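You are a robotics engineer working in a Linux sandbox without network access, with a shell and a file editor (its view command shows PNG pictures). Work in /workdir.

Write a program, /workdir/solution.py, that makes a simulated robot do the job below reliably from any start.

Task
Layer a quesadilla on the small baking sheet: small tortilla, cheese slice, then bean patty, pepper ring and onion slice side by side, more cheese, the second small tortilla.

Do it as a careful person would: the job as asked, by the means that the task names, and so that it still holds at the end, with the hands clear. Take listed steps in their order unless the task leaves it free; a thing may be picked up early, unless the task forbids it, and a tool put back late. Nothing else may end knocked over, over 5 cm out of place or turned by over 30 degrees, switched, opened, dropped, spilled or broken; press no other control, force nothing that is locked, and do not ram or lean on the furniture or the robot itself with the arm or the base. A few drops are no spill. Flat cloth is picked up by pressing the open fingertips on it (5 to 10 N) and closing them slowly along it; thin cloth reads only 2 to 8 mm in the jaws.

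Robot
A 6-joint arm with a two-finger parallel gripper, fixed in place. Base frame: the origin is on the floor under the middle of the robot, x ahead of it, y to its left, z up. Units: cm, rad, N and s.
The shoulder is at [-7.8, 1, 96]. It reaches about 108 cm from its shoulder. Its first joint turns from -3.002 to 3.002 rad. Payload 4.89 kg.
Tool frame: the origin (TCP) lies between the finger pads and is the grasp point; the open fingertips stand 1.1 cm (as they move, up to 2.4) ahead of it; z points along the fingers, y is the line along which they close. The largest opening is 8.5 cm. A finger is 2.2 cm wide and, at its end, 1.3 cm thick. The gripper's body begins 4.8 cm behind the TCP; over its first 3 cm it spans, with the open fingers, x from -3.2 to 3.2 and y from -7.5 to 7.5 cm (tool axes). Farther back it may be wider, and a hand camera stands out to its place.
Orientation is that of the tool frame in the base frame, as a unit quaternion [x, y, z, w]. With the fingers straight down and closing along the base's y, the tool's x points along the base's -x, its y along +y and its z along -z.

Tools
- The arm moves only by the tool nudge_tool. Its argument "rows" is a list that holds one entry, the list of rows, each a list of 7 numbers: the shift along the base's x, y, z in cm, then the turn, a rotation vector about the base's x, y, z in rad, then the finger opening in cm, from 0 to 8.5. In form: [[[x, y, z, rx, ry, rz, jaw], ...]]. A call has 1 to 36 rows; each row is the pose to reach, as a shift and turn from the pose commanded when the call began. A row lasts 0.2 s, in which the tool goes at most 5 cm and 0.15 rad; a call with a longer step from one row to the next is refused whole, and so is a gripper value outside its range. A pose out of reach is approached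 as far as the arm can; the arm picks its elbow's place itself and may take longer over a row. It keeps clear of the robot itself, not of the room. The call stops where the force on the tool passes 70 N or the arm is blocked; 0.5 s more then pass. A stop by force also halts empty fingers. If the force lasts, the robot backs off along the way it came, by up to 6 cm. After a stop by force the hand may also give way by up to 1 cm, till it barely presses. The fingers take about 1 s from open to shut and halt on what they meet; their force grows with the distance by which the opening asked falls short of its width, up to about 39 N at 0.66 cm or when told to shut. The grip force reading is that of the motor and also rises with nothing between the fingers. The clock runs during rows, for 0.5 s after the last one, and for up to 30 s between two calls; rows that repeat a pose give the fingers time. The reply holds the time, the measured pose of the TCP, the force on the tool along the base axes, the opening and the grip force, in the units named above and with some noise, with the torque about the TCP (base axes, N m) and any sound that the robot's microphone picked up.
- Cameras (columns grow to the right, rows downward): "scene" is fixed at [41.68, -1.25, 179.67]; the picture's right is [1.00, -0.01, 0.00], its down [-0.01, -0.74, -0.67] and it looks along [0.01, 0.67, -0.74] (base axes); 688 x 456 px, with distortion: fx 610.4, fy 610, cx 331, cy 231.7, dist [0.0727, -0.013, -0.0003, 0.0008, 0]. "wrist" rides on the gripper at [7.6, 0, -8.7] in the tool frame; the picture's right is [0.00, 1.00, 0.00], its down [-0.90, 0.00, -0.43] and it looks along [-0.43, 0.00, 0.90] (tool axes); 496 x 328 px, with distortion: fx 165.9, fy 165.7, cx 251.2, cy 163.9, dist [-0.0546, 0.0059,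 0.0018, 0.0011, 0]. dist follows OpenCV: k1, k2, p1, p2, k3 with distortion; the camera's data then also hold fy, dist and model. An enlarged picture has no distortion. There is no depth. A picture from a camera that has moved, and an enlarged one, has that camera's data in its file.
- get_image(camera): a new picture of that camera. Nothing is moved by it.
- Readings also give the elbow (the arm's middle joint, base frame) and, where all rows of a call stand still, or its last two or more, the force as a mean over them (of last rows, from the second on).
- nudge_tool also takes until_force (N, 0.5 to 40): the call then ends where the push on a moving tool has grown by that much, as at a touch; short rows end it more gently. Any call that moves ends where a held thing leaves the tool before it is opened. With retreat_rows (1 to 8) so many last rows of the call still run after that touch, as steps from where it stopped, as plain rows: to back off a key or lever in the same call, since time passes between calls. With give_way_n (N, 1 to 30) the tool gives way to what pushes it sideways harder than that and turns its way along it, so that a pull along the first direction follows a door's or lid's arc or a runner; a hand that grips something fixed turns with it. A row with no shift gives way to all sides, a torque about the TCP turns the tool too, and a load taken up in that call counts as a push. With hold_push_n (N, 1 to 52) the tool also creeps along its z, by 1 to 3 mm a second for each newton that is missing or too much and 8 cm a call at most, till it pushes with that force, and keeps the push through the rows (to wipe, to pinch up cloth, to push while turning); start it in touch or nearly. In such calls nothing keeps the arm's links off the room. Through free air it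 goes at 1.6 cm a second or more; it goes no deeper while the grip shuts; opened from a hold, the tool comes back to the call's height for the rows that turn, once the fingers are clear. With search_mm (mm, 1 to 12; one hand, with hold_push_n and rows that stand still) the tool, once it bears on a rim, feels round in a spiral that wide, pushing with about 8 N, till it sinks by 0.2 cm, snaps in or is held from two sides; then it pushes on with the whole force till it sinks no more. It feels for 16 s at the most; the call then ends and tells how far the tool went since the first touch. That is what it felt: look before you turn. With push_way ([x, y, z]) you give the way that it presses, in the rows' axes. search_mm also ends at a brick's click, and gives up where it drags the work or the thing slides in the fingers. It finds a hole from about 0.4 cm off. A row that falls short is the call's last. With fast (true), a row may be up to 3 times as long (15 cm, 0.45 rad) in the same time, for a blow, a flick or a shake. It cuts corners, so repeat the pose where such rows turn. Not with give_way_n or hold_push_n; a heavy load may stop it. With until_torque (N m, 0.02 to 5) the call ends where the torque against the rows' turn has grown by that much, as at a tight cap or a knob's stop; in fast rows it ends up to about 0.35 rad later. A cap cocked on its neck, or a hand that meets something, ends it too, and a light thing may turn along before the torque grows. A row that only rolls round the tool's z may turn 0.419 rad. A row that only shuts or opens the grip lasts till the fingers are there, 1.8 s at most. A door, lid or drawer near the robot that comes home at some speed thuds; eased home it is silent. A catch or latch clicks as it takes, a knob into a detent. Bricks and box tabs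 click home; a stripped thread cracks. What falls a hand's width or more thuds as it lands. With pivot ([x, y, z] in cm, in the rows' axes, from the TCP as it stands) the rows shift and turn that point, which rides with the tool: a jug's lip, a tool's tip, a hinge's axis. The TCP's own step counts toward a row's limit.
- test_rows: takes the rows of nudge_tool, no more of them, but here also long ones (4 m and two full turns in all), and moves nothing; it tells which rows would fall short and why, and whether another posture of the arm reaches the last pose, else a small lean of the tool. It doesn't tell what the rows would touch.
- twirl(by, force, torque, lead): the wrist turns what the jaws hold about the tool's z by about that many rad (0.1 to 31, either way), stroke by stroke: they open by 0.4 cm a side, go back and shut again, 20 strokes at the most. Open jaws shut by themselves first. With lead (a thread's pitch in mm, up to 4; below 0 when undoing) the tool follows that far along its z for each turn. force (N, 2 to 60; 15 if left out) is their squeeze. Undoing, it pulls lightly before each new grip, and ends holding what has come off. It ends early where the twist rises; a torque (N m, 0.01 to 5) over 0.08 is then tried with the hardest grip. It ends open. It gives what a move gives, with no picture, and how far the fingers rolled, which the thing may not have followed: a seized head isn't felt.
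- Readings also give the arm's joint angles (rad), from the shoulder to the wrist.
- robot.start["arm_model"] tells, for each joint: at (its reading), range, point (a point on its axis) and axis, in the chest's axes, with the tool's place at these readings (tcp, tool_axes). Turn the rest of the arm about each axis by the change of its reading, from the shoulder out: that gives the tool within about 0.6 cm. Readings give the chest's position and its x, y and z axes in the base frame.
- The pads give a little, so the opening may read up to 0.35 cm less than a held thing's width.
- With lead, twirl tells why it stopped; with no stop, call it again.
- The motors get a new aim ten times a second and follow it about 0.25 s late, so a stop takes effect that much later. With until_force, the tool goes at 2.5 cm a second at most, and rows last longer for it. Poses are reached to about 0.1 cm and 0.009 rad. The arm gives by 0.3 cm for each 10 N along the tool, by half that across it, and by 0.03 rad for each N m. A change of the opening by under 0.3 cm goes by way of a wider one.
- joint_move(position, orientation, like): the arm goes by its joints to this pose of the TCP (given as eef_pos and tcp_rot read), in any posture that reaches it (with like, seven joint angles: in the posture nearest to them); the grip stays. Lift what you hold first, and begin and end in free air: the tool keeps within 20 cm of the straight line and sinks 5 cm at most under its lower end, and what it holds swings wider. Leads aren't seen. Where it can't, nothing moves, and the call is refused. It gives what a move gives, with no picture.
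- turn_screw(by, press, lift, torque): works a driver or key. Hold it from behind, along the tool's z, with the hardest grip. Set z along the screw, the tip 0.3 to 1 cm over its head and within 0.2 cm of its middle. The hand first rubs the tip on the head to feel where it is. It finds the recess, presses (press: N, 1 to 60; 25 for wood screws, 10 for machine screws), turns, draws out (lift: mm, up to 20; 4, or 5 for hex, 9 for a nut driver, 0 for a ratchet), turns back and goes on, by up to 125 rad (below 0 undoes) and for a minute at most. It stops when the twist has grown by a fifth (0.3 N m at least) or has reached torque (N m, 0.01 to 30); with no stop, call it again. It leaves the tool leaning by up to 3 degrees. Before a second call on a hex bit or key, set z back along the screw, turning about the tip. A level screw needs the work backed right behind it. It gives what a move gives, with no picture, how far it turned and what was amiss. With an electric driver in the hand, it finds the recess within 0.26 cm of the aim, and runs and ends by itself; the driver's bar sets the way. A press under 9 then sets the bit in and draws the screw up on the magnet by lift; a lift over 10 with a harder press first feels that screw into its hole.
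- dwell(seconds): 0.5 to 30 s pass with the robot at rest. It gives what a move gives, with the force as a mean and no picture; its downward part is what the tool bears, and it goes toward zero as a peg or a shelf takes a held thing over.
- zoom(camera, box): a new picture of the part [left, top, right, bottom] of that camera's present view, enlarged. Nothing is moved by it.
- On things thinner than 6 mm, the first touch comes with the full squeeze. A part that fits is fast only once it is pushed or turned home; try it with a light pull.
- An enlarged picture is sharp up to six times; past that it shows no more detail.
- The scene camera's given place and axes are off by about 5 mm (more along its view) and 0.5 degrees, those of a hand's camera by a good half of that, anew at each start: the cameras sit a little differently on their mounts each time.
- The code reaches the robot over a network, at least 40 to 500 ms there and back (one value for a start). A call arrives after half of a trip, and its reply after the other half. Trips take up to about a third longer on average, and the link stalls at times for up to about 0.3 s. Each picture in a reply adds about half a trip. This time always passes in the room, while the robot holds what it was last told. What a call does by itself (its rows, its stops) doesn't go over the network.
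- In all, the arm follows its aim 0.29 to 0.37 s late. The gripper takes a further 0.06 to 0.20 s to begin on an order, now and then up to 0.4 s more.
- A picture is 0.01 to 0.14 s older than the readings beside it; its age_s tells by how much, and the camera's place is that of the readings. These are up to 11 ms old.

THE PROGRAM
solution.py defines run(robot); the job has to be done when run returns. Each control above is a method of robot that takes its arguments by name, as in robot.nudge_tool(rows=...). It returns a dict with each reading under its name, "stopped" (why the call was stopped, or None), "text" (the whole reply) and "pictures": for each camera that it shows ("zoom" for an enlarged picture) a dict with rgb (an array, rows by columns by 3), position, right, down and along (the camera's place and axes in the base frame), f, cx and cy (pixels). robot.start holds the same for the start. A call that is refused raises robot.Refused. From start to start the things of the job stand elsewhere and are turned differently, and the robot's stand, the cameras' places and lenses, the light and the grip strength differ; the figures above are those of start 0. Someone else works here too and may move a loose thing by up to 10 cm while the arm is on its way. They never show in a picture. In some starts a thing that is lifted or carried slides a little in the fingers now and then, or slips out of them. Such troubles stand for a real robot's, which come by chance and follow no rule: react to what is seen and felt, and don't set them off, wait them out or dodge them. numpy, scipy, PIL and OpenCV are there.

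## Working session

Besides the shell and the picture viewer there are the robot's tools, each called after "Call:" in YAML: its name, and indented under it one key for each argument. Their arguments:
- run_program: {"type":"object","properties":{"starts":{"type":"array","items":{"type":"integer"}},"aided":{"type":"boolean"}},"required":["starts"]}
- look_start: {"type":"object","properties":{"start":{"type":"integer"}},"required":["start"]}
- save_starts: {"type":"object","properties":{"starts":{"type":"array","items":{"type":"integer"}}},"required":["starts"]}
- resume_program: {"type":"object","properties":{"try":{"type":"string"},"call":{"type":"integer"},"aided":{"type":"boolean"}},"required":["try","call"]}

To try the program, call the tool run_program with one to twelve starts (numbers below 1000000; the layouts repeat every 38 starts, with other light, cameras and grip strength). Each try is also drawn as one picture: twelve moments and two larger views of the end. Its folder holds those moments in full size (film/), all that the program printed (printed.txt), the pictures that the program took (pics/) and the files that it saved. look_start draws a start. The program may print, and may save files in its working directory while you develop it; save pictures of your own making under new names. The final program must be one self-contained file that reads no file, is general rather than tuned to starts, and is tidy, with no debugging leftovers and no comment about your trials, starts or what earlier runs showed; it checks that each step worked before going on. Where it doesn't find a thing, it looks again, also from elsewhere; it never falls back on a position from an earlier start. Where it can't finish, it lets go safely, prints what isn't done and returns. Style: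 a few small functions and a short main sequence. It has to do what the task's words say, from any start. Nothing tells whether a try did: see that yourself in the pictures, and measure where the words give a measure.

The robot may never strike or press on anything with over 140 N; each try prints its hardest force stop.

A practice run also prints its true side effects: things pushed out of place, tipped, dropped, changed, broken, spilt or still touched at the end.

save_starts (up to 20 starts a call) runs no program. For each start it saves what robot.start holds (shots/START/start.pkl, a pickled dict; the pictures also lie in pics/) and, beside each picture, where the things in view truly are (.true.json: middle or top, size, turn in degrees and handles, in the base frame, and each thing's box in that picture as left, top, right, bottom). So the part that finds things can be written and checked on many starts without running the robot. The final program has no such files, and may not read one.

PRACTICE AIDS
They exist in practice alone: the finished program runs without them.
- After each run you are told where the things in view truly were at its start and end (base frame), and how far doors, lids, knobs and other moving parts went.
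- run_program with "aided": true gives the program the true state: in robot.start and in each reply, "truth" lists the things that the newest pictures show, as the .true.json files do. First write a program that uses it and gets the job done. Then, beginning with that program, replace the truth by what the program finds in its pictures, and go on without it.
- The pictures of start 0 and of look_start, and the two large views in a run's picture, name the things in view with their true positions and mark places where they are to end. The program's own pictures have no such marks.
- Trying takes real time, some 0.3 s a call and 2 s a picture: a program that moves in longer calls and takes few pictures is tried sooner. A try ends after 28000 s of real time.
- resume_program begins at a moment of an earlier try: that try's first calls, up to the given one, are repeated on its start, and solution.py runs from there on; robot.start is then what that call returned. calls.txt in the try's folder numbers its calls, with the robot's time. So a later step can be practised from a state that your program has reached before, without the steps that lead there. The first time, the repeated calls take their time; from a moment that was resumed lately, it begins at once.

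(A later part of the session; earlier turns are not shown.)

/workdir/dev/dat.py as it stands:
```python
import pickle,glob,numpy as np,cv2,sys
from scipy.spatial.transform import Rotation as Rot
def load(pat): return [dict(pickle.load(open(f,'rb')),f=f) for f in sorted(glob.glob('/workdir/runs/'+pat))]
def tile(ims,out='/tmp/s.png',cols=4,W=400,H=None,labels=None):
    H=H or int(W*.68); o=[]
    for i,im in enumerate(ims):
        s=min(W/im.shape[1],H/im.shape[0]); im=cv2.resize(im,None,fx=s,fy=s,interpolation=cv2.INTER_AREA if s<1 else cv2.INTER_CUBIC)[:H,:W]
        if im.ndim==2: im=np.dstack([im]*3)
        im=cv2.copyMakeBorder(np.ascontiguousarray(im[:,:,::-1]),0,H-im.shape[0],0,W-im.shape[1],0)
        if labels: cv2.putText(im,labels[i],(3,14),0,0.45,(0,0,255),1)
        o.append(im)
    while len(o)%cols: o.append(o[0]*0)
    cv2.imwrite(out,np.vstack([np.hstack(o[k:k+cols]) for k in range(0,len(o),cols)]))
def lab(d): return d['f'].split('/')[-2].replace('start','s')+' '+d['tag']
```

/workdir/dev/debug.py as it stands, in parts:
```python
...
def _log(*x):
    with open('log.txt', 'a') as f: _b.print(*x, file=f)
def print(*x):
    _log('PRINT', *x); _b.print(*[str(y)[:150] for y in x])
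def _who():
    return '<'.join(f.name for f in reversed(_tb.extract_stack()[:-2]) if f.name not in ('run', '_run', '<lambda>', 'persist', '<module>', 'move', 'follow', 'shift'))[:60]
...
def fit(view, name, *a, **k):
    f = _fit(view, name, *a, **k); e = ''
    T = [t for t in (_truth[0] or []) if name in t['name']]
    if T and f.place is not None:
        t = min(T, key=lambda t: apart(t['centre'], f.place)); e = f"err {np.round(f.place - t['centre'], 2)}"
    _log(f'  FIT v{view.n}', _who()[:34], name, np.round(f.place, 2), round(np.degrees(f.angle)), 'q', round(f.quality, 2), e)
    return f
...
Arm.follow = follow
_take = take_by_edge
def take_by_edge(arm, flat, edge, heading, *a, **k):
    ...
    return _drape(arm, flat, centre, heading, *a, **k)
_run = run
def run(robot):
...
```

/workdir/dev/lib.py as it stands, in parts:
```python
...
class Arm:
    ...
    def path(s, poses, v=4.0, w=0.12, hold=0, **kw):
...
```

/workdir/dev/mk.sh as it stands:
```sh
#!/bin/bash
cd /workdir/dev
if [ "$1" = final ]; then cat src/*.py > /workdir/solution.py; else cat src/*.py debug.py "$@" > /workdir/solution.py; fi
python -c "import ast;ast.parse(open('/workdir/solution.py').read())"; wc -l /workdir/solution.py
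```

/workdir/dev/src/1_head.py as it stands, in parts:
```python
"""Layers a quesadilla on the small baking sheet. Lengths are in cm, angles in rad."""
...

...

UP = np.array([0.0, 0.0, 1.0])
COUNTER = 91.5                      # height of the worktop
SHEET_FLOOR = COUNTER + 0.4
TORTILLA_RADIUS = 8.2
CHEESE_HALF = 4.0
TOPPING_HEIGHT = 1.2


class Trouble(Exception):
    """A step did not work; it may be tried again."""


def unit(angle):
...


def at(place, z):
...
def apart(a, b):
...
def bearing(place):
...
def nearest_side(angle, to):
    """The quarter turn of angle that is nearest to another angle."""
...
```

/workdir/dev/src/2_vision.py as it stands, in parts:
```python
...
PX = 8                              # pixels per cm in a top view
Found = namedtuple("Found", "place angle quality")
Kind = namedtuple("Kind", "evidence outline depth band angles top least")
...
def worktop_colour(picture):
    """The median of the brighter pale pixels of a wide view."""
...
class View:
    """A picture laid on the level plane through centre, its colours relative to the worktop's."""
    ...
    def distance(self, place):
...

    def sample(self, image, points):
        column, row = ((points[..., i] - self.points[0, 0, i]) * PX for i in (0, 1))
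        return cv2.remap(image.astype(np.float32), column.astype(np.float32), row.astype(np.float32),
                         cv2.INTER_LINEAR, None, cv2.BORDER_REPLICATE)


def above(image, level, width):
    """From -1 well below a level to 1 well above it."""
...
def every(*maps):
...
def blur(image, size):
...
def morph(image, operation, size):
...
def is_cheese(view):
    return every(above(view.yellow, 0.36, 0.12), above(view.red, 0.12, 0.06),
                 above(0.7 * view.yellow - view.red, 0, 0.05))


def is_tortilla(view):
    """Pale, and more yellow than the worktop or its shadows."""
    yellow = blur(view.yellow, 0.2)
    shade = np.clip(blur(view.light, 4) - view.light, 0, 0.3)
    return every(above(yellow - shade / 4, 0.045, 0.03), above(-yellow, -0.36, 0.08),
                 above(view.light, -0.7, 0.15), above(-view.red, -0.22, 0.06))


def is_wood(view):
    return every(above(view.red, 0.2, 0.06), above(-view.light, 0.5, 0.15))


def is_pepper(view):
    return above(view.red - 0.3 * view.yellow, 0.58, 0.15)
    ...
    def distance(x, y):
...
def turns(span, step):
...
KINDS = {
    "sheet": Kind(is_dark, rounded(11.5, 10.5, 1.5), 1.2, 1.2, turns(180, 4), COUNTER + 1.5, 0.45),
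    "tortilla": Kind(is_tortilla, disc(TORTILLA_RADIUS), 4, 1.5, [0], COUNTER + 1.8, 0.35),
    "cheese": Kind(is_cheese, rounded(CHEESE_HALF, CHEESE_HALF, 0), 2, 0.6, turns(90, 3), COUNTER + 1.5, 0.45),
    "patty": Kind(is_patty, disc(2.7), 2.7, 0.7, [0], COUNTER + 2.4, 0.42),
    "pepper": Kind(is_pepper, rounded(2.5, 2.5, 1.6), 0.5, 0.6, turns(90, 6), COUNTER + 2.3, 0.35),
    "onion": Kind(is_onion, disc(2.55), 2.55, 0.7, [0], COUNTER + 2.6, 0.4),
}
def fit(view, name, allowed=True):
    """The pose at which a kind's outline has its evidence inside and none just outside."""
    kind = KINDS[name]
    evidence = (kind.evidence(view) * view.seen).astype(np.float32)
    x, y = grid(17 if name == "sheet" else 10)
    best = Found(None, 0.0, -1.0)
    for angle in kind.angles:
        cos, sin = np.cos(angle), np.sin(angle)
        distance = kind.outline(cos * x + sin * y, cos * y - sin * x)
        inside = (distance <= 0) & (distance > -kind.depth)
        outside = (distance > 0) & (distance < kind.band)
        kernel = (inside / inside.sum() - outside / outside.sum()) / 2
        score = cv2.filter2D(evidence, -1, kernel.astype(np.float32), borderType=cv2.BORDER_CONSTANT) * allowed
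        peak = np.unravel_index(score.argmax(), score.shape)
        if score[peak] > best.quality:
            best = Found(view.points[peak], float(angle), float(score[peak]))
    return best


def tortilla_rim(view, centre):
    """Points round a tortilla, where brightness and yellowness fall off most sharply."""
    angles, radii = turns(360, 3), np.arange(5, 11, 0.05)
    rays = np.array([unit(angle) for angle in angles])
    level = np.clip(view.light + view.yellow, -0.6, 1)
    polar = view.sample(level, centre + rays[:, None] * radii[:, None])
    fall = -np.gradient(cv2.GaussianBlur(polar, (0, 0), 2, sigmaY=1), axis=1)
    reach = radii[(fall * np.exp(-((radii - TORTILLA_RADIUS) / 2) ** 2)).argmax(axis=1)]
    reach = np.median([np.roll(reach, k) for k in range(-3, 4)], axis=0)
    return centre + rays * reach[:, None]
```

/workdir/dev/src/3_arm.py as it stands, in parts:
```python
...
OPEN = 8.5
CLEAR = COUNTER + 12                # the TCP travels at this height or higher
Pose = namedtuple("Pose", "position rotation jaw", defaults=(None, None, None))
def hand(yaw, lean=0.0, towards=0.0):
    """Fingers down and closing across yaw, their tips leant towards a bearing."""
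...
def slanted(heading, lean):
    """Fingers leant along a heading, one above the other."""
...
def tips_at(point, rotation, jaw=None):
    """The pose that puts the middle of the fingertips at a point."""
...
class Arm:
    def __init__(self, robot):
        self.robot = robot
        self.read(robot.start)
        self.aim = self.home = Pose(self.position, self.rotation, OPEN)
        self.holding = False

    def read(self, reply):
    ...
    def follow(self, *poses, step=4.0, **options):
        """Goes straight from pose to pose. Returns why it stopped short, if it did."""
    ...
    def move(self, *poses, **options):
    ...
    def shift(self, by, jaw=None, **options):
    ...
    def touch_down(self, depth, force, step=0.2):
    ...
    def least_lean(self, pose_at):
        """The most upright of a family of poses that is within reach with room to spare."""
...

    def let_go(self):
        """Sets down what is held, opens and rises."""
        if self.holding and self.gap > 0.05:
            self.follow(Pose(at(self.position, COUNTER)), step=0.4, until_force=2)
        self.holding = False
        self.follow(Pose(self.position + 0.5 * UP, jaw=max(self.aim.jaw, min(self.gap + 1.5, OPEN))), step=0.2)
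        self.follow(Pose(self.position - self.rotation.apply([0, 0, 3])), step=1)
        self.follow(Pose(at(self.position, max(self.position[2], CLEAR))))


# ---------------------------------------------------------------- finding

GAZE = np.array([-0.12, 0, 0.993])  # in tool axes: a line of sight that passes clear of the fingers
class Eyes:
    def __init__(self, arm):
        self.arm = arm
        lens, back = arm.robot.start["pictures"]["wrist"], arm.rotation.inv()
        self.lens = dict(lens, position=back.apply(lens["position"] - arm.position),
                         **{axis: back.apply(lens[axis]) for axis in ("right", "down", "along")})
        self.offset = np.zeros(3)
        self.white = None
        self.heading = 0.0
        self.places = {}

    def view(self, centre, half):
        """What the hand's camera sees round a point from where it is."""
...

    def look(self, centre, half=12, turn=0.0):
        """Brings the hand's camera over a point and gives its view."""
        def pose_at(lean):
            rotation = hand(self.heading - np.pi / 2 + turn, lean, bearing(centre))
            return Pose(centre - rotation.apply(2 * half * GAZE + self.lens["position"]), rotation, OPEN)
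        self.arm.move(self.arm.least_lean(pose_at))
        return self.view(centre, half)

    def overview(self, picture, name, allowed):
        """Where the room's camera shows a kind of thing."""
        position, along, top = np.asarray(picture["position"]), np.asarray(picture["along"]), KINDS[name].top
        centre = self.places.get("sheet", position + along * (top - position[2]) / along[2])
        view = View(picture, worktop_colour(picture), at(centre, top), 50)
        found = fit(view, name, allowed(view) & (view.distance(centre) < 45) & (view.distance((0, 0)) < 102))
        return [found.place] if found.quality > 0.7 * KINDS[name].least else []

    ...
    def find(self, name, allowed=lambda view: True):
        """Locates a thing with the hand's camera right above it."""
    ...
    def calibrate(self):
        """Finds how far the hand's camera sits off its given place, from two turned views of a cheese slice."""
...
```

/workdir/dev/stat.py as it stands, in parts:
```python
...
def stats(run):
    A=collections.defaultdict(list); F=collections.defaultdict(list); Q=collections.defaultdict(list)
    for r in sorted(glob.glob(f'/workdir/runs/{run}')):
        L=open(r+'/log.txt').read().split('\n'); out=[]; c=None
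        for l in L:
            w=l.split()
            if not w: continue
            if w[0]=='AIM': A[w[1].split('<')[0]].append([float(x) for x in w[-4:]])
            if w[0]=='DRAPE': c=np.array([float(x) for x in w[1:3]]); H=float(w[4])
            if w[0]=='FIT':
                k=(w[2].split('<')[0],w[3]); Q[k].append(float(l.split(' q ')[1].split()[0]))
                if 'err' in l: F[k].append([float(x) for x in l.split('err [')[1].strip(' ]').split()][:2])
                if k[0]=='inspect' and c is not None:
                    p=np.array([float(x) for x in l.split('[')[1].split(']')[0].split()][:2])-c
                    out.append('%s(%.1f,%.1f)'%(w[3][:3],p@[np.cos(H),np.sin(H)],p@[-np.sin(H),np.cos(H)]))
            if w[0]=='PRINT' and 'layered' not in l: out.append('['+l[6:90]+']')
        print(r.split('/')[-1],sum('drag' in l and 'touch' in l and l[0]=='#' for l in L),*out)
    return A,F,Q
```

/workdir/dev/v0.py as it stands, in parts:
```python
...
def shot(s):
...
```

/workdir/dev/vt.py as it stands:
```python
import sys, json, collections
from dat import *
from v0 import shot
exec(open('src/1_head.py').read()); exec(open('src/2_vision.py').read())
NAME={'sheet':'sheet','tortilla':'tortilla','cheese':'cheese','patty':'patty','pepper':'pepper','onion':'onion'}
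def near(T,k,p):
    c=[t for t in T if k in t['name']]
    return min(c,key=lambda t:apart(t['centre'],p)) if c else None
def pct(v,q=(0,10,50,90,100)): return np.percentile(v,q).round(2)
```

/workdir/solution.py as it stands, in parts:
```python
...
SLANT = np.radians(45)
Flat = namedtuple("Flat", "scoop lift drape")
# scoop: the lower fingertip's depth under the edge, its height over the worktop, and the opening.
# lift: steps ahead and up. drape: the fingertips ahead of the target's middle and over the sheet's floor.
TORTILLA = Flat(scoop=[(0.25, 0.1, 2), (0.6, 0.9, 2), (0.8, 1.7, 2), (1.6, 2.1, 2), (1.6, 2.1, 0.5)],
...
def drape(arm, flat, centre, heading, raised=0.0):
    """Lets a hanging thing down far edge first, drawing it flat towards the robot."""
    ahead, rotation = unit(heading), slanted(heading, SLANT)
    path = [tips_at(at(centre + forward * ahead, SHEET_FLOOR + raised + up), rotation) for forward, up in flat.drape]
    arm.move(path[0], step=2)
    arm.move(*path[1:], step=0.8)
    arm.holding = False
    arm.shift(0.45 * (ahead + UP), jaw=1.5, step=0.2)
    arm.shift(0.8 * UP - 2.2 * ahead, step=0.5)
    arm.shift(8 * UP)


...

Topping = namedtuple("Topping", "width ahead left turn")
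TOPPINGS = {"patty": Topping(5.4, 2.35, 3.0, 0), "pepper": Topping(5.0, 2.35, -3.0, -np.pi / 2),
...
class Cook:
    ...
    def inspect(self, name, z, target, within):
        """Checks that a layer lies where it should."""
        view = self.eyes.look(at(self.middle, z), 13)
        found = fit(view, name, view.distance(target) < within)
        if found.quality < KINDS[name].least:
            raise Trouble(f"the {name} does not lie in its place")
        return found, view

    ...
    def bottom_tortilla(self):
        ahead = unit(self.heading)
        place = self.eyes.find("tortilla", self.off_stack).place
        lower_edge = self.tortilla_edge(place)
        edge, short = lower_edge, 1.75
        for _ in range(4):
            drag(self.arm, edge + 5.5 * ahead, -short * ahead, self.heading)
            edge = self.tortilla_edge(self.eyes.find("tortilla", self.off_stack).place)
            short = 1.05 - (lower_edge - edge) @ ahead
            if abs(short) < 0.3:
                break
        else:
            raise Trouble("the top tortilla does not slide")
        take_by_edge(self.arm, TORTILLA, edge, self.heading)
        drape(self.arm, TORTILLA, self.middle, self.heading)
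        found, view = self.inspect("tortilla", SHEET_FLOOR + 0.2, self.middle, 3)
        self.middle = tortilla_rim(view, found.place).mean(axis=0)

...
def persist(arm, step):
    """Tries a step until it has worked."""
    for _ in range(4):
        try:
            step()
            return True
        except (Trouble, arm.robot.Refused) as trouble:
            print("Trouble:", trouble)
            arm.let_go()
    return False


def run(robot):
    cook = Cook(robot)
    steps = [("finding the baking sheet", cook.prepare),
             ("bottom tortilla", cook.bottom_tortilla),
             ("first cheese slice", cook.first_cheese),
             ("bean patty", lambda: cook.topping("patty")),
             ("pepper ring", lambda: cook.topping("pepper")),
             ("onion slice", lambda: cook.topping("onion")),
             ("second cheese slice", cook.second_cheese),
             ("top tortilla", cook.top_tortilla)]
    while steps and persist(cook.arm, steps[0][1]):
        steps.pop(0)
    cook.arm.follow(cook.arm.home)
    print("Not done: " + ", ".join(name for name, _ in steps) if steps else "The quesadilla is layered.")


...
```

Call:
save_starts:
  starts: [47,48,54,59,1040,1041,1042,1043,1044,1045,1046,1047,1048,1049,1050,1051,1052,1053,1054,1055]

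```text
shots/47: start.pkl, pics/000_scene.true.json, pics/000_wrist.true.json
shots/48: start.pkl, pics/000_scene.true.json, pics/000_wrist.true.json
shots/54: start.pkl, pics/000_scene.true.json, pics/000_wrist.true.json
shots/59: start.pkl, pics/000_scene.true.json, pics/000_wrist.true.json
shots/1040: start.pkl, pics/000_scene.true.json, pics/000_wrist.true.json
shots/1041: start.pkl, pics/000_scene.true.json, pics/000_wrist.true.json
shots/1042: start.pkl, pics/000_scene.true.json, pics/000_wrist.true.json
shots/1043: start.pkl, pics/000_scene.true.json, pics/000_wrist.true.json
shots/1044: start.pkl, pics/000_scene.true.json, pics/000_wrist.true.json
shots/1045: start.pkl, pics/000_scene.true.json, pics/000_wrist.true.json
shots/1046: start.pkl, pics/000_scene.true.json, pics/000_wrist.true.json
shots/1047: start.pkl, pics/000_scene.true.json, pics/000_wrist.true.json
shots/1048: start.pkl, pics/000_scene.true.json, pics/000_wrist.true.json
shots/1049: start.pkl, pics/000_scene.true.json, pics/000_wrist.true.json
shots/1050: start.pkl, pics/000_scene.true.json, pics/000_wrist.true.json
shots/1051: start.pkl, pics/000_scene.true.json, pics/000_wrist.true.json
shots/1052: start.pkl, pics/000_scene.true.json, pics/000_wrist.true.json
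shots/1053: start.pkl, pics/000_scene.true.json, pics/000_wrist.true.json
shots/1054: start.pkl, pics/000_scene.true.json, pics/000_wrist.true.json
shots/1055: start.pkl, pics/000_scene.true.json, pics/000_wrist.true.json
```

```bash
cd /workdir/dev; nproc; cat > tv.py <<'E'
exec(open('vt.py').read())
import os
from multiprocessing import Pool
cv2.setNumThreads(1)
def scenes(): return sorted(int(s) for s in os.listdir('/workdir/shots') if s.isdigit())
def sview(s,k):
    p,T=shot(s); S=near(T,'sheet',[0,0])['centre']
    V=View(p,worktop_colour(p),at(S,KINDS[k].top),45)
    return V,T,(V.distance(S)<45)&(V.distance((0,0))<102)
def tpfp(V,k,T,ok=True,r=3.5):
    P=[t['centre'] for t in T if k in t['name']]
    d=np.min([V.distance(p) for p in P],axis=0) if P else V.distance((0,0))*0+99
    return fit(V,k,d<r).quality, fit(V,k,(d>(7 if k in('tortilla','sheet','cheese') else 4))&ok).quality
E
python - <<'E'
exec(open('tv.py').read())
A=is_tortilla
def pale(view): return every(above(-blur(view.yellow,.2), -0.36, 0.08), above(view.light, -0.7, 0.15), above(-view.red, -0.22, 0.06), above(blur(view.yellow,.2),-.15,.05))
def B(view,sig=7,lev=.012,wid=.02,sh=4):
    p=pale(view); w=((p>0)&view.seen).astype(np.float32)
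    y=blur(view.yellow,.2)-np.clip(blur(view.light, 4) - view.light, 0, 0.3)/sh
    return every(above(y-blur(y*w,sig)/(blur(w,sig)+1e-3),lev,wid),p)
def spots(view,lev=.04):
    s=morph(blur(view.yellow-0.5*view.light,.08),cv2.MORPH_TOPHAT,1.0)
    return morph(above(s,lev,.02),cv2.MORPH_CLOSE,3)
def spots2(view,lev=.035):
    s=morph(blur(view.yellow,.08),cv2.MORPH_TOPHAT,1.0)
    return morph(above(s,lev,.015),cv2.MORPH_CLOSE,3)
FS={'A':A,'B':B,'B12':lambda v:B(v,12),'S':lambda v:every(spots(v),pale(v)),'S2':lambda v:every(spots2(v),pale(v)),'BS':lambda v:every((B(v)+spots2(v))/2,pale(v)),'ABS':lambda v:every((A(v)+B(v)+spots2(v))/3,pale(v))}
def one(x):
    if isinstance(x,int): V,T,ok=sview(x,'tortilla')
    else: V=View(x['pic'],x['white'],x['centre'],x['half']); T=x['truth']; ok=True
    o=[]
    for f in FS.values():
        KINDS['tortilla']=KINDS['tortilla']._replace(evidence=f); o.append(tpfp(V,'tortilla',T,ok))
    return o
W=[d for d in load('02[125]*/v*.pkl') if 'look' in d['tag']]
pos=[d for d in W if any('tort' in t['name'] and apart(t['centre'],d['centre'])<4 for t in d['truth']) and ('find' in d['tag'] or '_run' in d['tag'].split('<')[2] or 'inspect<bott' in d['tag'] or 'inspect<top_' in d['tag'])]
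neg=[d for d in W if not any('tort' in t['name'] and apart(t['centre'],d['centre'])<14 for t in d['truth'])]
with Pool(4) as P:
    R=np.array(P.map(one,scenes())); R2=np.array(P.map(one,pos)); R3=np.array(P.map(one,neg[::2]))
for i,k in enumerate(FS):
    print(k,'scene tp',pct(R[:,i,0],(0,5,10,50)),'fp',pct(R[:,i,1],(50,90,100)),'wrong',(R[:,i,0]<=R[:,i,1]).sum(),'| wrist tp',pct(R2[:,i,0],(0,5,10,50)),'fp',pct(R3[:,i,1],(50,90,100)))
print(len(R),len(R2),len(R3))
E
```

```text
2
A scene tp [0.06 0.38 0.47 0.65] fp [0.18 0.3  0.43] wrong 1 | wrist tp [0.36 0.48 0.52 0.7 ] fp [0.08 0.15 0.24]
B scene tp [0.23 0.44 0.53 0.7 ] fp [0.22 0.29 0.45] wrong 0 | wrist tp [0.46 0.55 0.58 0.72] fp [0.14 0.17 0.21]
B12 scene tp [0.29 0.52 0.53 0.66] fp [0.23 0.32 0.45] wrong 0 | wrist tp [0.55 0.68 0.69 0.79] fp [0.17 0.21 0.25]
S scene tp [0.28 0.3  0.34 0.41] fp [0.23 0.26 0.32] wrong 0 | wrist tp [0.47 0.49 0.52 0.65] fp [0.18 0.24 0.27]
S2 scene tp [0.1  0.14 0.17 0.26] fp [0.13 0.18 0.25] wrong 1 | wrist tp [0.39 0.43 0.45 0.56] fp [0.08 0.14 0.19]
BS scene tp [0.27 0.33 0.36 0.46] fp [0.13 0.18 0.24] wrong 0 | wrist tp [0.53 0.58 0.59 0.65] fp [0.08 0.1  0.15]
ABS scene tp [0.21 0.38 0.4  0.51] fp [0.14 0.2  0.28] wrong 0 | wrist tp [0.46 0.57 0.58 0.66] fp [0.08 0.11 0.15]
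98 44 64
```

```bash
cd /workdir/dev; python - <<'E'
s=open('src/2_vision.py').read()
a=s.index('def is_tortilla'); b=s.index('def is_wood')
s=s[:a]+'''def is_tortilla(view):
    """Pale, speckled, and more yellow than the pale things round it or their shadows."""
    yellow = blur(view.yellow, 0.2)
    pale = every(above(-np.abs(yellow - 0.1), -0.26, 0.06), above(view.light, -0.7, 0.15),
                 above(-view.red, -0.22, 0.06))
    weight = ((pale > 0) & view.seen).astype(np.float32)
    yellow -= np.clip(blur(view.light, 4) - view.light, 0, 0.3) / 4
    yellower = above(yellow - blur(yellow * weight, 10) / (blur(weight, 10) + 1e-3), 0.012, 0.02)
    specks = above(morph(blur(view.yellow, 0.08), cv2.MORPH_TOPHAT, 1), 0.035, 0.015)
    return every(pale, 0.6 * yellower + 0.4 * morph(specks, cv2.MORPH_CLOSE, 3))


'''+s[b:]
a=s.index('def tortilla_rim')
s=s[:a]+'''def tortilla_rim(view, centre):
    """Points round a tortilla, where its brightness and yellowness first fall off sharply."""
    angles, radii = turns(360, 3), np.arange(5, 11, 0.05)
    rays = np.array([unit(angle) for angle in angles])
    polar = view.sample(view.light + view.yellow, centre + rays[:, None] * radii[:, None])
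    polar = cv2.GaussianBlur(polar, (0, 0), 1)
    polar = np.clip(polar - np.median(polar[:, radii < 7.2], axis=1, keepdims=True), -0.25, 0.03)
    fall = -np.gradient(cv2.GaussianBlur(polar, (0, 0), 2, sigmaY=1), axis=1)
    reach = radii[(fall * np.exp(-((radii - TORTILLA_RADIUS) / 1.5) ** 2)).argmax(axis=1)]
    reach = np.median([np.roll(reach, k) for k in range(-3, 4)], axis=0)
    return centre + rays * reach[:, None]
'''
open('src/2_vision.py','w').write(s)
E
cat > ev.py <<'E'
exec(open('tv.py').read())
def aug(d,seed):
    r=np.random.default_rng(seed); w=d['white']
    lum=r.uniform(130,290); cast=np.exp(r.normal(0,[.05,0,.06])); g=lum/w[1]*cast
    if w.max()>245: g=np.ones(3)
    im=d['pic']['rgb']*g*r.uniform(.85,1.15)
    im=cv2.GaussianBlur(im,(0,0),r.uniform(.1,1.0))+r.normal(0,r.uniform(0,2),im.shape)
    return dict(d,pic=dict(d['pic'],rgb=np.clip(im,0,255).astype(np.uint8)),white=np.minimum(w*g*np.exp(r.normal(0,.02,3)),259))
W=[d for d in load('02[125]*/v*.pkl') if 'look' in d['tag'].split('<')]
def one(x):
    k,i,seed=x; d=W[i] if seed is None else aug(W[i],seed)
    V=View(d['pic'],d['white'],d['centre'],d['half']); return tpfp(V,k,d['truth'])
def sc(x):
    k,s=x; V,T,ok=sview(s,k); return tpfp(V,k,T,ok)
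def run(kinds,scene=True):
  with Pool(2) as P:
    for k in kinds:
        pos=[i for i,d in enumerate(W) if any(k in t['name'] and apart(t['centre'],d['centre'])<(4.5 if 'inspect' in d['tag'] else 2) for t in d['truth']) and (k=='sheet')==(d['half']==20) and ('inspect' not in d['tag'] or (k=='tortilla' and ('<bott' in d['tag'] or '<top_' in d['tag'])) or (k=='cheese' and '<cheese' in d['tag']) or (k in('patty','pepper','onion') and '<topping' in d['tag']))]
        neg=list(range(0,len(W),5))
        R=np.array(P.map(one,[(k,i,None) for i in pos])); A=np.array(P.map(one,[(k,i,i*7+j) for i in pos for j in range(3)])); N=np.array(P.map(one,[(k,i,i) for i in neg]))
        print(k,len(pos),'tp',pct(R[:,0],(0,10,50)),'aug',pct(A[:,0],(0,2,10,50)),'fp',pct(N[:,1],(50,90,100)),'least',KINDS[k].least)
        if scene:
            S=np.array(P.map(sc,[(k,s) for s in scenes()[::(3 if k=='sheet' else 1)]])); print('    scene tp',pct(S[:,0],(0,5,10,50)),'fp',pct(S[:,1],(50,90,100)),'wrong',(S[:,0]<=S[:,1]).sum())
E
time python - <<'E'
exec(open('ev.py').read()); run(['tortilla','sheet','cheese','patty','pepper','onion'])
E
```

```text
Still running in the background as job /tmp/bash_jobs.1000/bf4fe89a4f27 (pid 5508).
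```

```bash
cd /workdir/runs; grep -A12 "DRAPE" 023_start55/log.txt | head -14 | cut -c1-170; echo; grep -h "^#" 02[123]*/log.txt | python -c "
import sys,re,numpy as np
for l in sys.stdin:
    F=np.array(eval(re.search(r'F (\[.*?\])',l).group(1)))
    if np.linalg.norm(F)>4.5: print(l[:200].rstrip())
"; for r in 023*; do echo -n "$r "; grep "touch_down<drag" $r/log.txt | wc -l; done
```

```text
  DRAPE 46.43 61.17 93.0 0.908
#42 drape<drape<bottom_tortilla<_run_c t 74.5 [54.45, 71.45, 111.04] F [0.8, -0.2, -0.5] gap 0.49 8.8  
    AIM drape<drape<bottom_t 0.01 0.03 -0.06 0.002
#43 drape<drape<bottom_tortilla<_run_c t 82.5 [41.99, 55.48, 96.71] F [1.0, -0.1, -1.2] gap 0.49 8.7  
#44 drape<drape<bottom_tortilla<_run_c t 83.5 [41.96, 55.44, 96.67] F [8.1, 14.3, 9.6] gap 0.49 10.6  
    AIM drape<drape<bottom_t 0.33 0.41 0.47 0.016
#45 drape<drape<bottom_tortilla<_run_c t 85.1 [41.96, 55.38, 96.57] F [-0.6, -1.3, -0.2] gap 1.51 0.0  
    AIM drape<drape<bottom_t 0.05 -0.0 -0.08 0.004
#46 drape<drape<bottom_tortilla<_run_c t 86.8 [40.61, 53.67, 97.43] F [-0.2, -0.1, -0.1] gap 1.51 0.1  
    AIM drape<drape<bottom_t 0.05 0.02 -0.02 0.004
#47 drape<drape<bottom_tortilla<_run_c t 88.1 [40.52, 53.64, 105.41] F [-0.5, 0.4, 0.2] gap 1.51 0.1  
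    AIM drape<drape<bottom_t -0.04 -0.01 -0.04 0.004
#49 look<inspect<bottom_tortilla<_run_ t 90.3 [49.97, 58.45, 109.15] F [-0.4, -0.3, -0.2] gap 8.51 0.0  
--

#148 drape<drape<top_tortilla<_run_code t 260.8 [32.81, 49.41, 96.45] F [1.9, 2.1, -3.6] gap 0.11 28.7
#44 drape<drape<bottom_tortilla<_run_c t 83.5 [41.96, 55.44, 96.67] F [8.1, 14.3, 9.6] gap 0.49 10.6
023_start45 1
023_start46 1
023_start47 0
023_start48 2
023_start49 1
023_start50 2
023_start51 3
023_start52 13
023_start53 1
023_start54 2
023_start55 2
023_start56 1
```

```bash
cat /tmp/bash_jobs.1000/bf4fe89a4f27/stdout /tmp/bash_jobs.1000/bf4fe89a4f27/stderr; cd /workdir/runs; grep -l "1.9, 2.1, -3.6" */log.txt; ls 023_start55/film
```

```text
tortilla 43 tp [0.57 0.63 0.69] aug [0.15 0.21 0.4  0.68] fp [0.09 0.12 0.16] least 0.35
    scene tp [0.3  0.38 0.39 0.5 ] fp [0.16 0.22 0.26] wrong 0
sheet 28 tp [0.71 0.73 0.82] aug [0.62 0.66 0.71 0.81] fp [0.13 0.29 0.32] least 0.45
    scene tp [0.54 0.55 0.56 0.65] fp [0.3  0.34 0.44] wrong 0
cheese 58 tp [0.71 0.83 0.91] aug [0.2  0.42 0.75 0.9 ] fp [0.13 0.13 0.29] least 0.45
    scene tp [0.7  0.78 0.8  0.89] fp [0.13 0.26 0.36] wrong 0
patty 36 tp [0.69 0.71 0.8 ] aug [0.65 0.68 0.7  0.8 ] fp [0.19 0.26 0.28] least 0.42
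    scene tp [0.36 0.41 0.43 0.64] fp [0.26 0.3  0.52] wrong 1
pepper 29 tp [0.8  0.86 0.89] aug [0.79 0.81 0.84 0.89] fp [0.1  0.12 0.13] least 0.35
    scene tp [0.19 0.37 0.48 0.73] fp [0.13 0.18 0.39] wrong 0
onion 22 tp [0.82 0.83 0.9 ] aug [0.04 0.17 0.6  0.86] fp [0.1  0.1  0.13] least 0.4
    scene tp [0.01 0.02 0.03 0.24] fp [0.1  0.12 0.22] wrong 30

real	12m0.847s
user	21m46.062s
sys	0m25.049s
022_start39/log.txt
00_0s.png
01_24s.png
02_49s.png
03_83s.png
04_110s.png
05_139s.png
06_174s.png
07_216s.png
08_258s.png
09_333s.png
10_393s.png
11_483s.png
```

```bash
cd /workdir/dev; python - <<'E'
exec(open('vt.py').read())
ims=[];L=[]
for s in [55,50]:
    for d in [d for d in load(f'023_start{s}/v*.pkl') if 'inspect<bott' in d['tag']]: ims.append(d['pic']['rgb']); L.append(str(s))
fs=sorted(glob.glob('/workdir/runs/023_start55/film/*'))
for f in fs[2:4]: ims.append(cv2.imread(f)[:,:,::-1]); L.append(f[-12:])
tile(ims,cols=4,W=440,labels=L)
E
```

```text
(no output)
```

View /tmp/s.png

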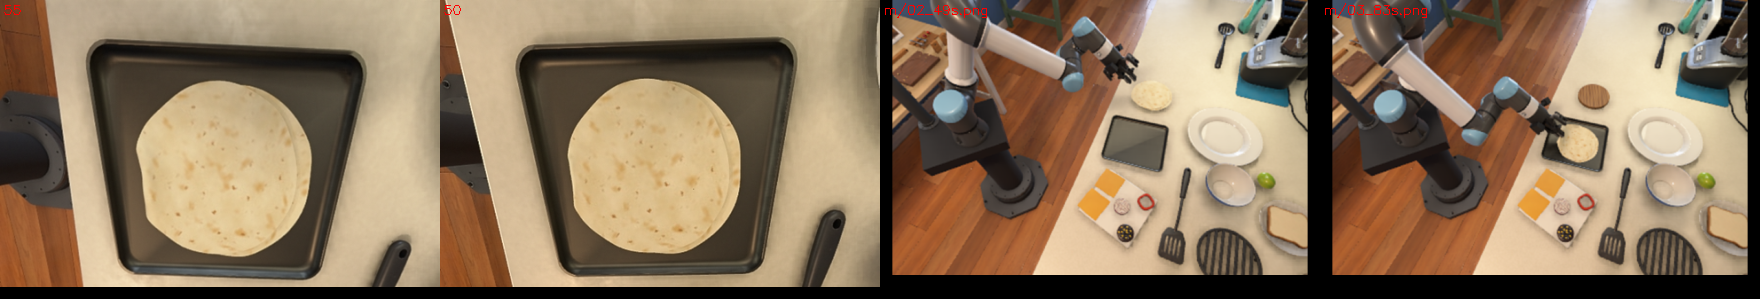

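```bash
cd /workdir/dev; timeout 500 python - <<'E'
exec(open('ev.py').read())
ws=np.array([load(r.split('/')[-1]+'/v002.pkl')[0]['white'] for r in sorted(glob.glob('/workdir/runs/02[1235]*')) if os.path.exists(r+'/v002.pkl')])
print(np.sort(ws[:,1]).round()); print(pct(np.log(ws[:,0]/ws[:,1])),pct(np.log(ws[:,1]/ws[:,2])))
ims=[];L=[]
for k in ['tortilla','cheese','onion']:
    pos=[i for i,d in enumerate(W) if any(k in t['name'] and apart(t['centre'],d['centre'])<(4.5 if 'inspect' in d['tag'] else 2) for t in d['truth']) and d['half']!=20 and ('inspect' not in d['tag'] or (k=='tortilla' and ('<bott' in d['tag'] or '<top_' in d['tag'])) or (k=='cheese' and '<cheese' in d['tag']) or (k in('patty','pepper','onion') and '<topping' in d['tag']))]
    R=[]
    for i in pos[::(2 if k=='cheese' else 1)]:
        for j in range(3):
            d=aug(W[i],i*7+j); V=View(d['pic'],d['white'],d['centre'],d['half']); R.append((fit(V,k,V.distance(d['centre'])<5).quality,i,j))
    for q,i,j in sorted(R)[:6]:
        d=aug(W[i],i*7+j); ims.append(d['pic']['rgb']); L.append(f"{k} {q:.2f} {d['white'].astype(int)}")
tile(ims,cols=6,W=300,labels=L)
E
```

```text
[170. 171. 178. 178. 183. 185. 186. 188. 188. 191. 192. 193. 194. 195.
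 201. 204. 207. 207. 216. 219. 227. 229. 230. 239. 244. 248. 258.]
[0.   0.04 0.08 0.12 0.19] [0.11 0.13 0.16 0.21 0.26]
```

View /tmp/s.png

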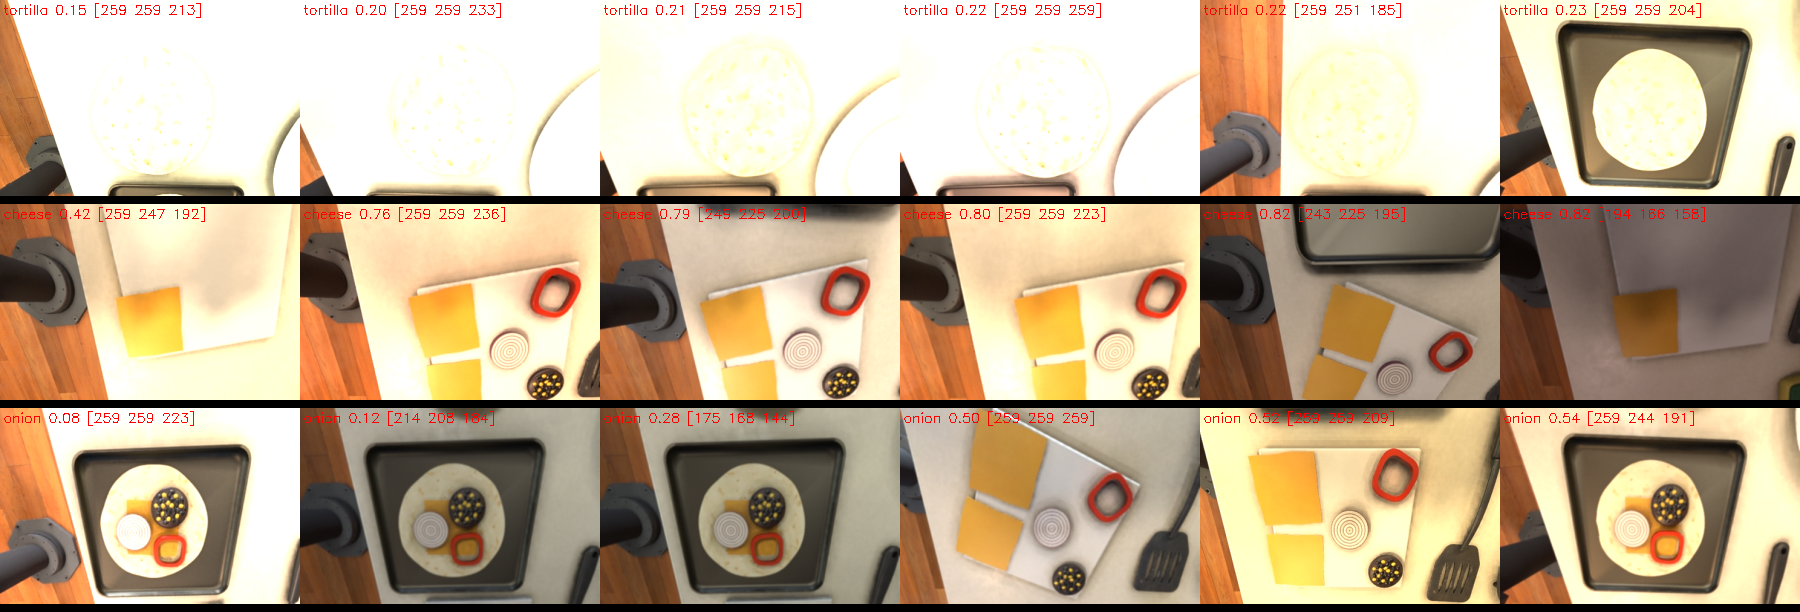

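```bash
cd /workdir/dev; python - <<'E'
s=open('src/2_vision.py').read()
s=s.replace("above(view.red, 0.12, 0.06),\n","above(view.red, 0.05, 0.06),\n")
s=s.replace("COUNTER + 1.5, 0.45),\n    \"tortilla\"","COUNTER + 1.5, 0.42),\n    \"tortilla\"").replace("COUNTER + 1.8, 0.35)","COUNTER + 1.8, 0.27)").replace("COUNTER + 2.6, 0.4)","COUNTER + 2.6, 0.3)").replace("COUNTER + 1.5, 0.45)","COUNTER + 1.5, 0.4)")
s=s.replace('''    def sample(self''','''    def share(self, evidence, place, radius):
        """How much of a round patch shows that evidence."""
        return float(((evidence(self) > 0) & self.seen)[self.distance(place) < radius].mean())

    def sample(self''')
s=s.replace('Found = namedtuple("Found", "place angle quality")','Found = namedtuple("Found", "place angle quality view")')
s=s.replace("Found(None, 0.0, -1.0)","Found(None, 0.0, -1.0, view)").replace("float(score[peak]))","float(score[peak]), view)")
open('src/2_vision.py','w').write(s)

s=open('src/3_arm.py').read()
a=s.index('    def let_go'); b=s.index('# ---------------------------------------------------------------- finding')
s=s[:a]+'''    def holds(self):
        """Whether something keeps the fingers apart."""
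        return self.gap > (self.aim.jaw + 0.22 if self.aim.jaw else 0.05)

    def let_go(self):
        """Sets down what is carried, opens and rises."""
        if self.carrying and self.holds():
            self.follow(Pose(at(self.position, COUNTER)), step=0.4, until_force=2)
        self.carrying = False
        self.follow(Pose(self.position + 0.5 * UP, jaw=max(self.aim.jaw, min(self.gap + 1.5, OPEN))), step=0.2)
        self.follow(Pose(self.position - self.rotation.apply([0, 0, 3])), step=1)
        self.follow(Pose(at(self.position, max(self.position[2], CLEAR))))


'''+s[b:]
s=s.replace("self.holding = False","self.carrying = False")
s=s.replace("centre - rotation.apply(2 * half * GAZE + self.lens[\"position\"])","centre - rotation.apply(max(2 * half, 22) * GAZE + self.lens[\"position\"])")
s=s.replace("self.heading = 0.0","self.heading = np.pi / 2")
open('src/3_arm.py','w').write(s)
E
cat > src/4_job.py <<'E'


# ---------------------------------------------------------------- handling flat things

SLANT = np.radians(45)
Flat = namedtuple("Flat", "scoop lift drape")
# scoop: the lower fingertip's depth under the edge, its height over the worktop, and the opening.
# lift: steps ahead and up. drape: the fingertips ahead of the target's middle and over the sheet's floor.
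TORTILLA = Flat(scoop=[(0.2, 0.1, 2), (0.5, 0.9, 2), (0.7, 1.7, 2), (1.6, 2.1, 2), (1.6, 2.1, 0.5)],
                lift=[(1, 4), (5, 18)],
                drape=[(14.7, 17.5), (14.2, 15.5), (10.2, 14.7), (6.2, 13.6), (2.2, 11.6), (-1.3, 7.8), (-6.1, 2.6)])
CHEESE = Flat(scoop=[(0.9, 0.1, 2.2), (0.9, 0.8, 0.6)],
              lift=[(0.5, 3), (2, 10)],
              drape=[(2.8, 10.0), (2.8, 7.7), (2.1, 6.0), (-2.7, 1.6)])


def drag(arm, place, heading, distance):
    """Draws the top layer of a stack towards the robot with a light fingertip."""
    rotation = slanted(heading, np.radians(20))
    arm.move(tips_at(at(place, COUNTER + 6), rotation, 0.4), tips_at(at(place, COUNTER + 3.1), rotation))
    arm.touch_down(2.5, 1.5, step=0.1)
    arm.shift(-distance * unit(heading), step=0.2, hold_push_n=2, push_way=[0, 0, -1])
    arm.shift(5 * UP)


def scoop(arm, flat, edge, heading):
    """Slips one finger under an overhanging edge, shuts the other on it and lifts. Tells whether it holds."""
    ahead, rotation, gap = unit(heading), slanted(heading, SLANT), flat.scoop[0][2]

    def lower_tip(depth, z, jaw=gap):
        return tips_at(at(edge + depth * ahead, z) + rotation.apply([0, jaw / 2, 0]), rotation, jaw)

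    arm.move(lower_tip(-1.5, COUNTER + 7.5))
    arm.move(lower_tip(-1.5, COUNTER + 3.5), step=2)
    arm.follow(lower_tip(-1.5, COUNTER + 0.45), step=0.2, until_force=2.5)
    floor = max(arm.position[2] - lower_tip(0, 0).position[2], COUNTER + 0.65)
    if floor > COUNTER + 1.1:
        raise Trouble("something lies in front of the edge")
    path = [lower_tip(depth, floor + height, jaw) for depth, height, jaw in flat.scoop]
    arm.follow(lower_tip(-1.3, floor + 0.1), path[0], step=0.2, until_force=4)
    arm.move(*path[1:], step=0.2)
    arm.move(Pose(jaw=0))
    held, arm.carrying = arm.holds(), True
    arm.move(*[Pose(arm.position + forward * ahead + up * UP) for forward, up in flat.lift], step=1.5)
    return held or arm.holds()


def drape_path(flat, centre, heading, raised):
    return [tips_at(at(centre + forward * unit(heading), SHEET_FLOOR + raised + up), slanted(heading, SLANT))
            for forward, up in flat.drape]


def drape(arm, flat, centre, heading, raised):
    """Lets a hanging thing down far edge first, drawing it flat towards the robot."""
    arm.move(*drape_path(flat, centre, heading, raised), step=0.8)
    arm.carrying = False
    arm.shift(0.45 * (unit(heading) + UP), jaw=1.5, step=0.2)
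    arm.shift(0.8 * UP - 2.2 * unit(heading), step=0.5)
    arm.shift(8 * UP)


# ---------------------------------------------------------------- handling toppings

Topping = namedtuple("Topping", "width ahead left turn")
TOPPINGS = {"patty": Topping(5.4, 2.35, 3.0, 0),
            "pepper": Topping(5.0, 2.35, -3.0, -np.pi / 2),
            "onion": Topping(5.2, -2.9, 0, 0)}
STRADDLE = 7.2


def free_yaw(name, found):
    """A turn of the hand that keeps both fingers off the other toppings, and takes the ring by its flats."""
    others = {other: fit(found.view, other) for other in TOPPINGS if other != name}
    others = [seen.place for other, seen in others.items() if seen.quality > KINDS[other].least]

    def room(yaw):
        fingers = [found.place + side * unit(yaw + np.pi / 2) for side in (-4.2, 4.2)]
        return min([4.1] + [apart(finger, other) for finger in fingers for other in others])

    facing = bearing(found.place)
    if name == "pepper":
        return max(nearest_side(found.angle, facing) - np.radians([0, 90]), key=room)
    return max(facing - np.radians([0, 20, -20, 40, -40, 60, -60, 80]), key=room)


def grip_topping(arm, eyes, name, place, yaw):
    """Feels for the surface astride a topping and grips just over it. Returns the middle of its underside."""
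    arm.move(arm.least_lean(lambda lean: tips_at(place + 3 * UP, hand(yaw, lean, yaw), STRADDLE)))
    arm.touch_down(7, 2.5)
    foot = at(place, arm.position[2] + arm.rotation.apply([[-1.1, 0, 1.55], [1.1, 0, 1.55]])[:, 2].min())
    arm.shift(0.7 * UP, step=0.4)
    view = eyes.view(foot + TOPPING_HEIGHT * UP, 7)
    if fit(view, name, view.distance(place) < 0.8).quality < KINDS[name].least:
        raise Trouble(f"the {name} is not between the fingers")
    arm.move(Pose(jaw=TOPPINGS[name].width - 0.55))
    if not arm.holds():
        raise Trouble(f"the fingers missed the {name}")
    arm.carrying = True
    return foot


# ---------------------------------------------------------------- the layers

class Cook:
    def __init__(self, robot):
        self.arm = Arm(robot)
        self.eyes = Eyes(self.arm)
        self.heading = None         # along the sheet, away from the robot
        self.sheet = None
        self.middle = None          # of the layers
        self.lower_edge = None      # of the two stacked tortillas
        self.deeper = 0.0           # correction to the scoop after a miss

    def prepare(self):
        sheet = self.eyes.find("sheet")
        self.heading = self.eyes.heading = nearest_side(sheet.angle, bearing(sheet.place))
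        self.eyes.calibrate()
        self.middle = self.sheet = self.eyes.find("sheet").place

    def spare(self, name):
        """Finds a piece that is not part of the layers yet."""
        return self.eyes.find(name, lambda view: view.distance(self.middle) > 7)

    def follow_sheet(self):
        """Glances past the fingers at the sheet, and shifts the aim if it has been moved."""
        view = self.eyes.view(self.sheet, 24)
        there, anywhere = (fit(view, "sheet", view.distance(self.sheet) < radius) for radius in (1.5, 11))
        if anywhere.quality > there.quality + 0.12:
            self.middle, self.sheet = self.middle + anywhere.place - self.sheet, anywhere.place

    def inspect(self, name, height, target, half):
        """Checks that a layer lies where it should."""
        view = self.eyes.look(at(self.middle, SHEET_FLOOR + height), half)
        found = fit(view, name, view.distance(target) < half / 5)
        if found.quality < KINDS[name].least:
            raise Trouble(f"the {name} does not lie in its place")
        return found

    def take(self, flat, edge, heading):
        if not scoop(self.arm, flat, edge + self.deeper * unit(heading), heading):
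            self.deeper += 0.3
            raise Trouble("the fingers missed the edge")

    def lay(self, flat, raised):
        self.deeper = 0.0
        self.arm.move(drape_path(flat, self.middle, self.heading, raised)[0], step=2)
        self.follow_sheet()
        drape(self.arm, flat, self.middle, self.heading, raised)

    def tortilla_edge(self):
        """The point of the spare tortillas nearest to the robot, measured from right above it."""
        ahead, place = unit(self.heading), self.spare("tortilla").place
        self.eyes.hover(place - 6 * ahead, 24)
        rim = tortilla_rim(self.eyes.view(place, 12), place)
        centre = rim.mean(axis=0)
        return centre + ahead * np.sort((rim - centre) @ ahead)[:7].mean()

    def part_tortillas(self):
        """Slides the upper tortilla till its edge stands out over the lower one's, and returns that edge."""
        ahead, edge = unit(self.heading), self.tortilla_edge()
        if self.lower_edge is None or apart(edge, self.lower_edge) > 3.5:
            self.lower_edge = edge
            drag(self.arm, edge + 5.5 * ahead, self.heading, 1.6)
            edge = self.tortilla_edge()
        stands_out = (self.lower_edge - edge) @ ahead
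        if not 0.4 < stands_out < 3.5:
            drag(self.arm, edge + 5.5 * ahead, self.heading, np.clip(0.8 - stands_out, 0, 0.8))
            raise Trouble("the upper tortilla has not slid as it should")
        return edge

    def bottom_tortilla(self):
        edge = self.part_tortillas()
        self.take(TORTILLA, edge, self.heading)
        board = edge + (TORTILLA_RADIUS + 1) * unit(self.heading)
        if self.eyes.view(board, 9).share(is_wood, board, 6) > 0.3:
            drape(self.arm, TORTILLA, board - unit(self.heading), self.heading, 1.3)
            self.deeper -= 0.3
            raise Trouble("both tortillas came up")
        self.lay(TORTILLA, 0)
        found = self.inspect("tortilla", 0.2, self.middle, 13)
        self.middle = tortilla_rim(found.view, found.place).mean(axis=0)

    def cheese(self, raised):
        found = self.spare("cheese")
        heading = nearest_side(found.angle, self.heading)
        self.take(CHEESE, found.place - CHEESE_HALF * unit(heading), heading)
        self.lay(CHEESE, raised)
        found = self.inspect("cheese", 0.4 + raised, self.middle, 10)
        if found.view.share(is_cheese, self.middle, 2.5) < 0.85:
            raise Trouble("the cheese does not cover the middle")
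        self.middle = found.place

    def topping(self, name):
        arm, topping = self.arm, TOPPINGS[name]
        found = self.eyes.find(name)
        yaw = free_yaw(name, found)
        foot = grip_topping(arm, self.eyes, name, found.place, yaw)
        turn = Rotation.from_rotvec((self.heading + topping.turn - yaw) * UP)
        grip, rotation = turn.apply(arm.position - foot), turn * arm.rotation
        aside = topping.ahead * unit(self.heading) + topping.left * unit(self.heading + np.pi / 2)
        arm.shift((SHEET_FLOOR + 4.5 - foot[2]) * UP, step=1.5)
        arm.move(Pose(at(self.middle + aside, SHEET_FLOOR + 4.5) + grip, rotation), step=3)
        self.follow_sheet()
        if not arm.holds():
            raise Trouble(f"the {name} slipped out")
        arm.move(*[Pose(at(self.middle + aside, SHEET_FLOOR + height) + grip) for height in (4.5, 1.1)], step=1)
        arm.carrying = False
        arm.move(Pose(jaw=topping.width + 0.9))
        arm.shift(5 * UP, step=1.5)
        self.eyes.places[name] = self.middle + aside
        self.inspect(name, 0.4 + TOPPING_HEIGHT, self.middle + aside, 8)

    def top_tortilla(self):
        self.take(TORTILLA, self.tortilla_edge() + 0.3 * unit(self.heading), self.heading)
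        self.lay(TORTILLA, 0.2)
        if self.inspect("tortilla", 1, self.middle, 13).view.share(is_cheese, self.middle, 4) > 0.2:
            raise Trouble("the cheese still shows")


def persist(arm, step):
    """Tries a step till it has worked, a few times at most."""
    for _ in range(4):
        try:
            step()
            return True
        except (Trouble, arm.robot.Refused) as trouble:
            print("Trouble:", trouble)
            arm.let_go()
    return False


def run(robot):
    cook = Cook(robot)
    steps = [("finding the baking sheet", cook.prepare),
             ("bottom tortilla", cook.bottom_tortilla),
             ("first cheese slice", lambda: cook.cheese(0)),
             ("bean patty", lambda: cook.topping("patty")),
             ("pepper ring", lambda: cook.topping("pepper")),
             ("onion slice", lambda: cook.topping("onion")),
             ("second cheese slice", lambda: cook.cheese(TOPPING_HEIGHT + 0.2)),
             ("top tortilla", cook.top_tortilla)]
    while steps and persist(cook.arm, steps[0][1]):
        steps.pop(0)
    cook.arm.follow(cook.arm.home)
    print("Not done: " + ", ".join(name for name, _ in steps) if steps else "The quesadilla is layered.")
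E
python - <<'E'
s=open('src/3_arm.py').read()
a=s.index('    def look('); b=s.index('    def overview')
s=s[:a]+'''    def hover(self, centre, distance, turn=0.0):
        """Brings the hand's camera over a point."""
        def pose_at(lean):
            rotation = hand(self.heading - np.pi / 2 + turn, lean, bearing(centre))
            return Pose(centre - rotation.apply(distance * GAZE + self.lens["position"]), rotation, OPEN)
        self.arm.move(self.arm.least_lean(pose_at))

    def look(self, centre, half=12, turn=0.0):
        self.hover(centre, max(2 * half, 22), turn)
        return self.view(centre, half)

'''+s[b:]
open('src/3_arm.py','w').write(s)
s=open('debug.py').read()
s=s.replace("take_by_edge","scoop")
s=s.replace("_run = run","""_share = View.share
def share(s, ev, *a):
    r = _share(s, ev, *a); _log('  SHARE', _who().split('<')[0], ev.__name__, round(r, 2)); return r
View.share = share
_te = Cook.tortilla_edge
def te(s):
    e = _te(s)
    if s.lower_edge is not None: _log('  OUT', round((s.lower_edge - e) @ unit(s.heading), 2))
    return e
Cook.tortilla_edge = te
_run = run""")
open('debug.py','w').write(s)
s=open('stat.py').read()
s=s.replace("            if w[0]=='PRINT'","""            if w[0]=='SHARE': A['share '+w[1]].append([float(w[-1])])
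            if w[0]=='OUT': out.append('out'+w[1])
            if w[0]=='FIT' and w[2].startswith('<genexpr><follow'): fs.append(float(l.split(' q ')[1].split()[0]))
            if l[0]=='#':
                f=np.linalg.norm(eval(re.search(r'F (\\[.*?\\])',l).group(1)))
                if f>5: out.append('F%.0f@%s'%(f,w[0]+w[1][:12]))
            if w[0]=='PRINT'""").replace("out=[]; c=None","out=[]; c=None; fs=[]").replace(",*out)",",*out,'dq',np.round(max([0]+list(np.diff(fs)[::2])),2))")
open('stat.py','w').write(s)
E
./mk.sh
```

```text
716 /workdir/solution.py
```

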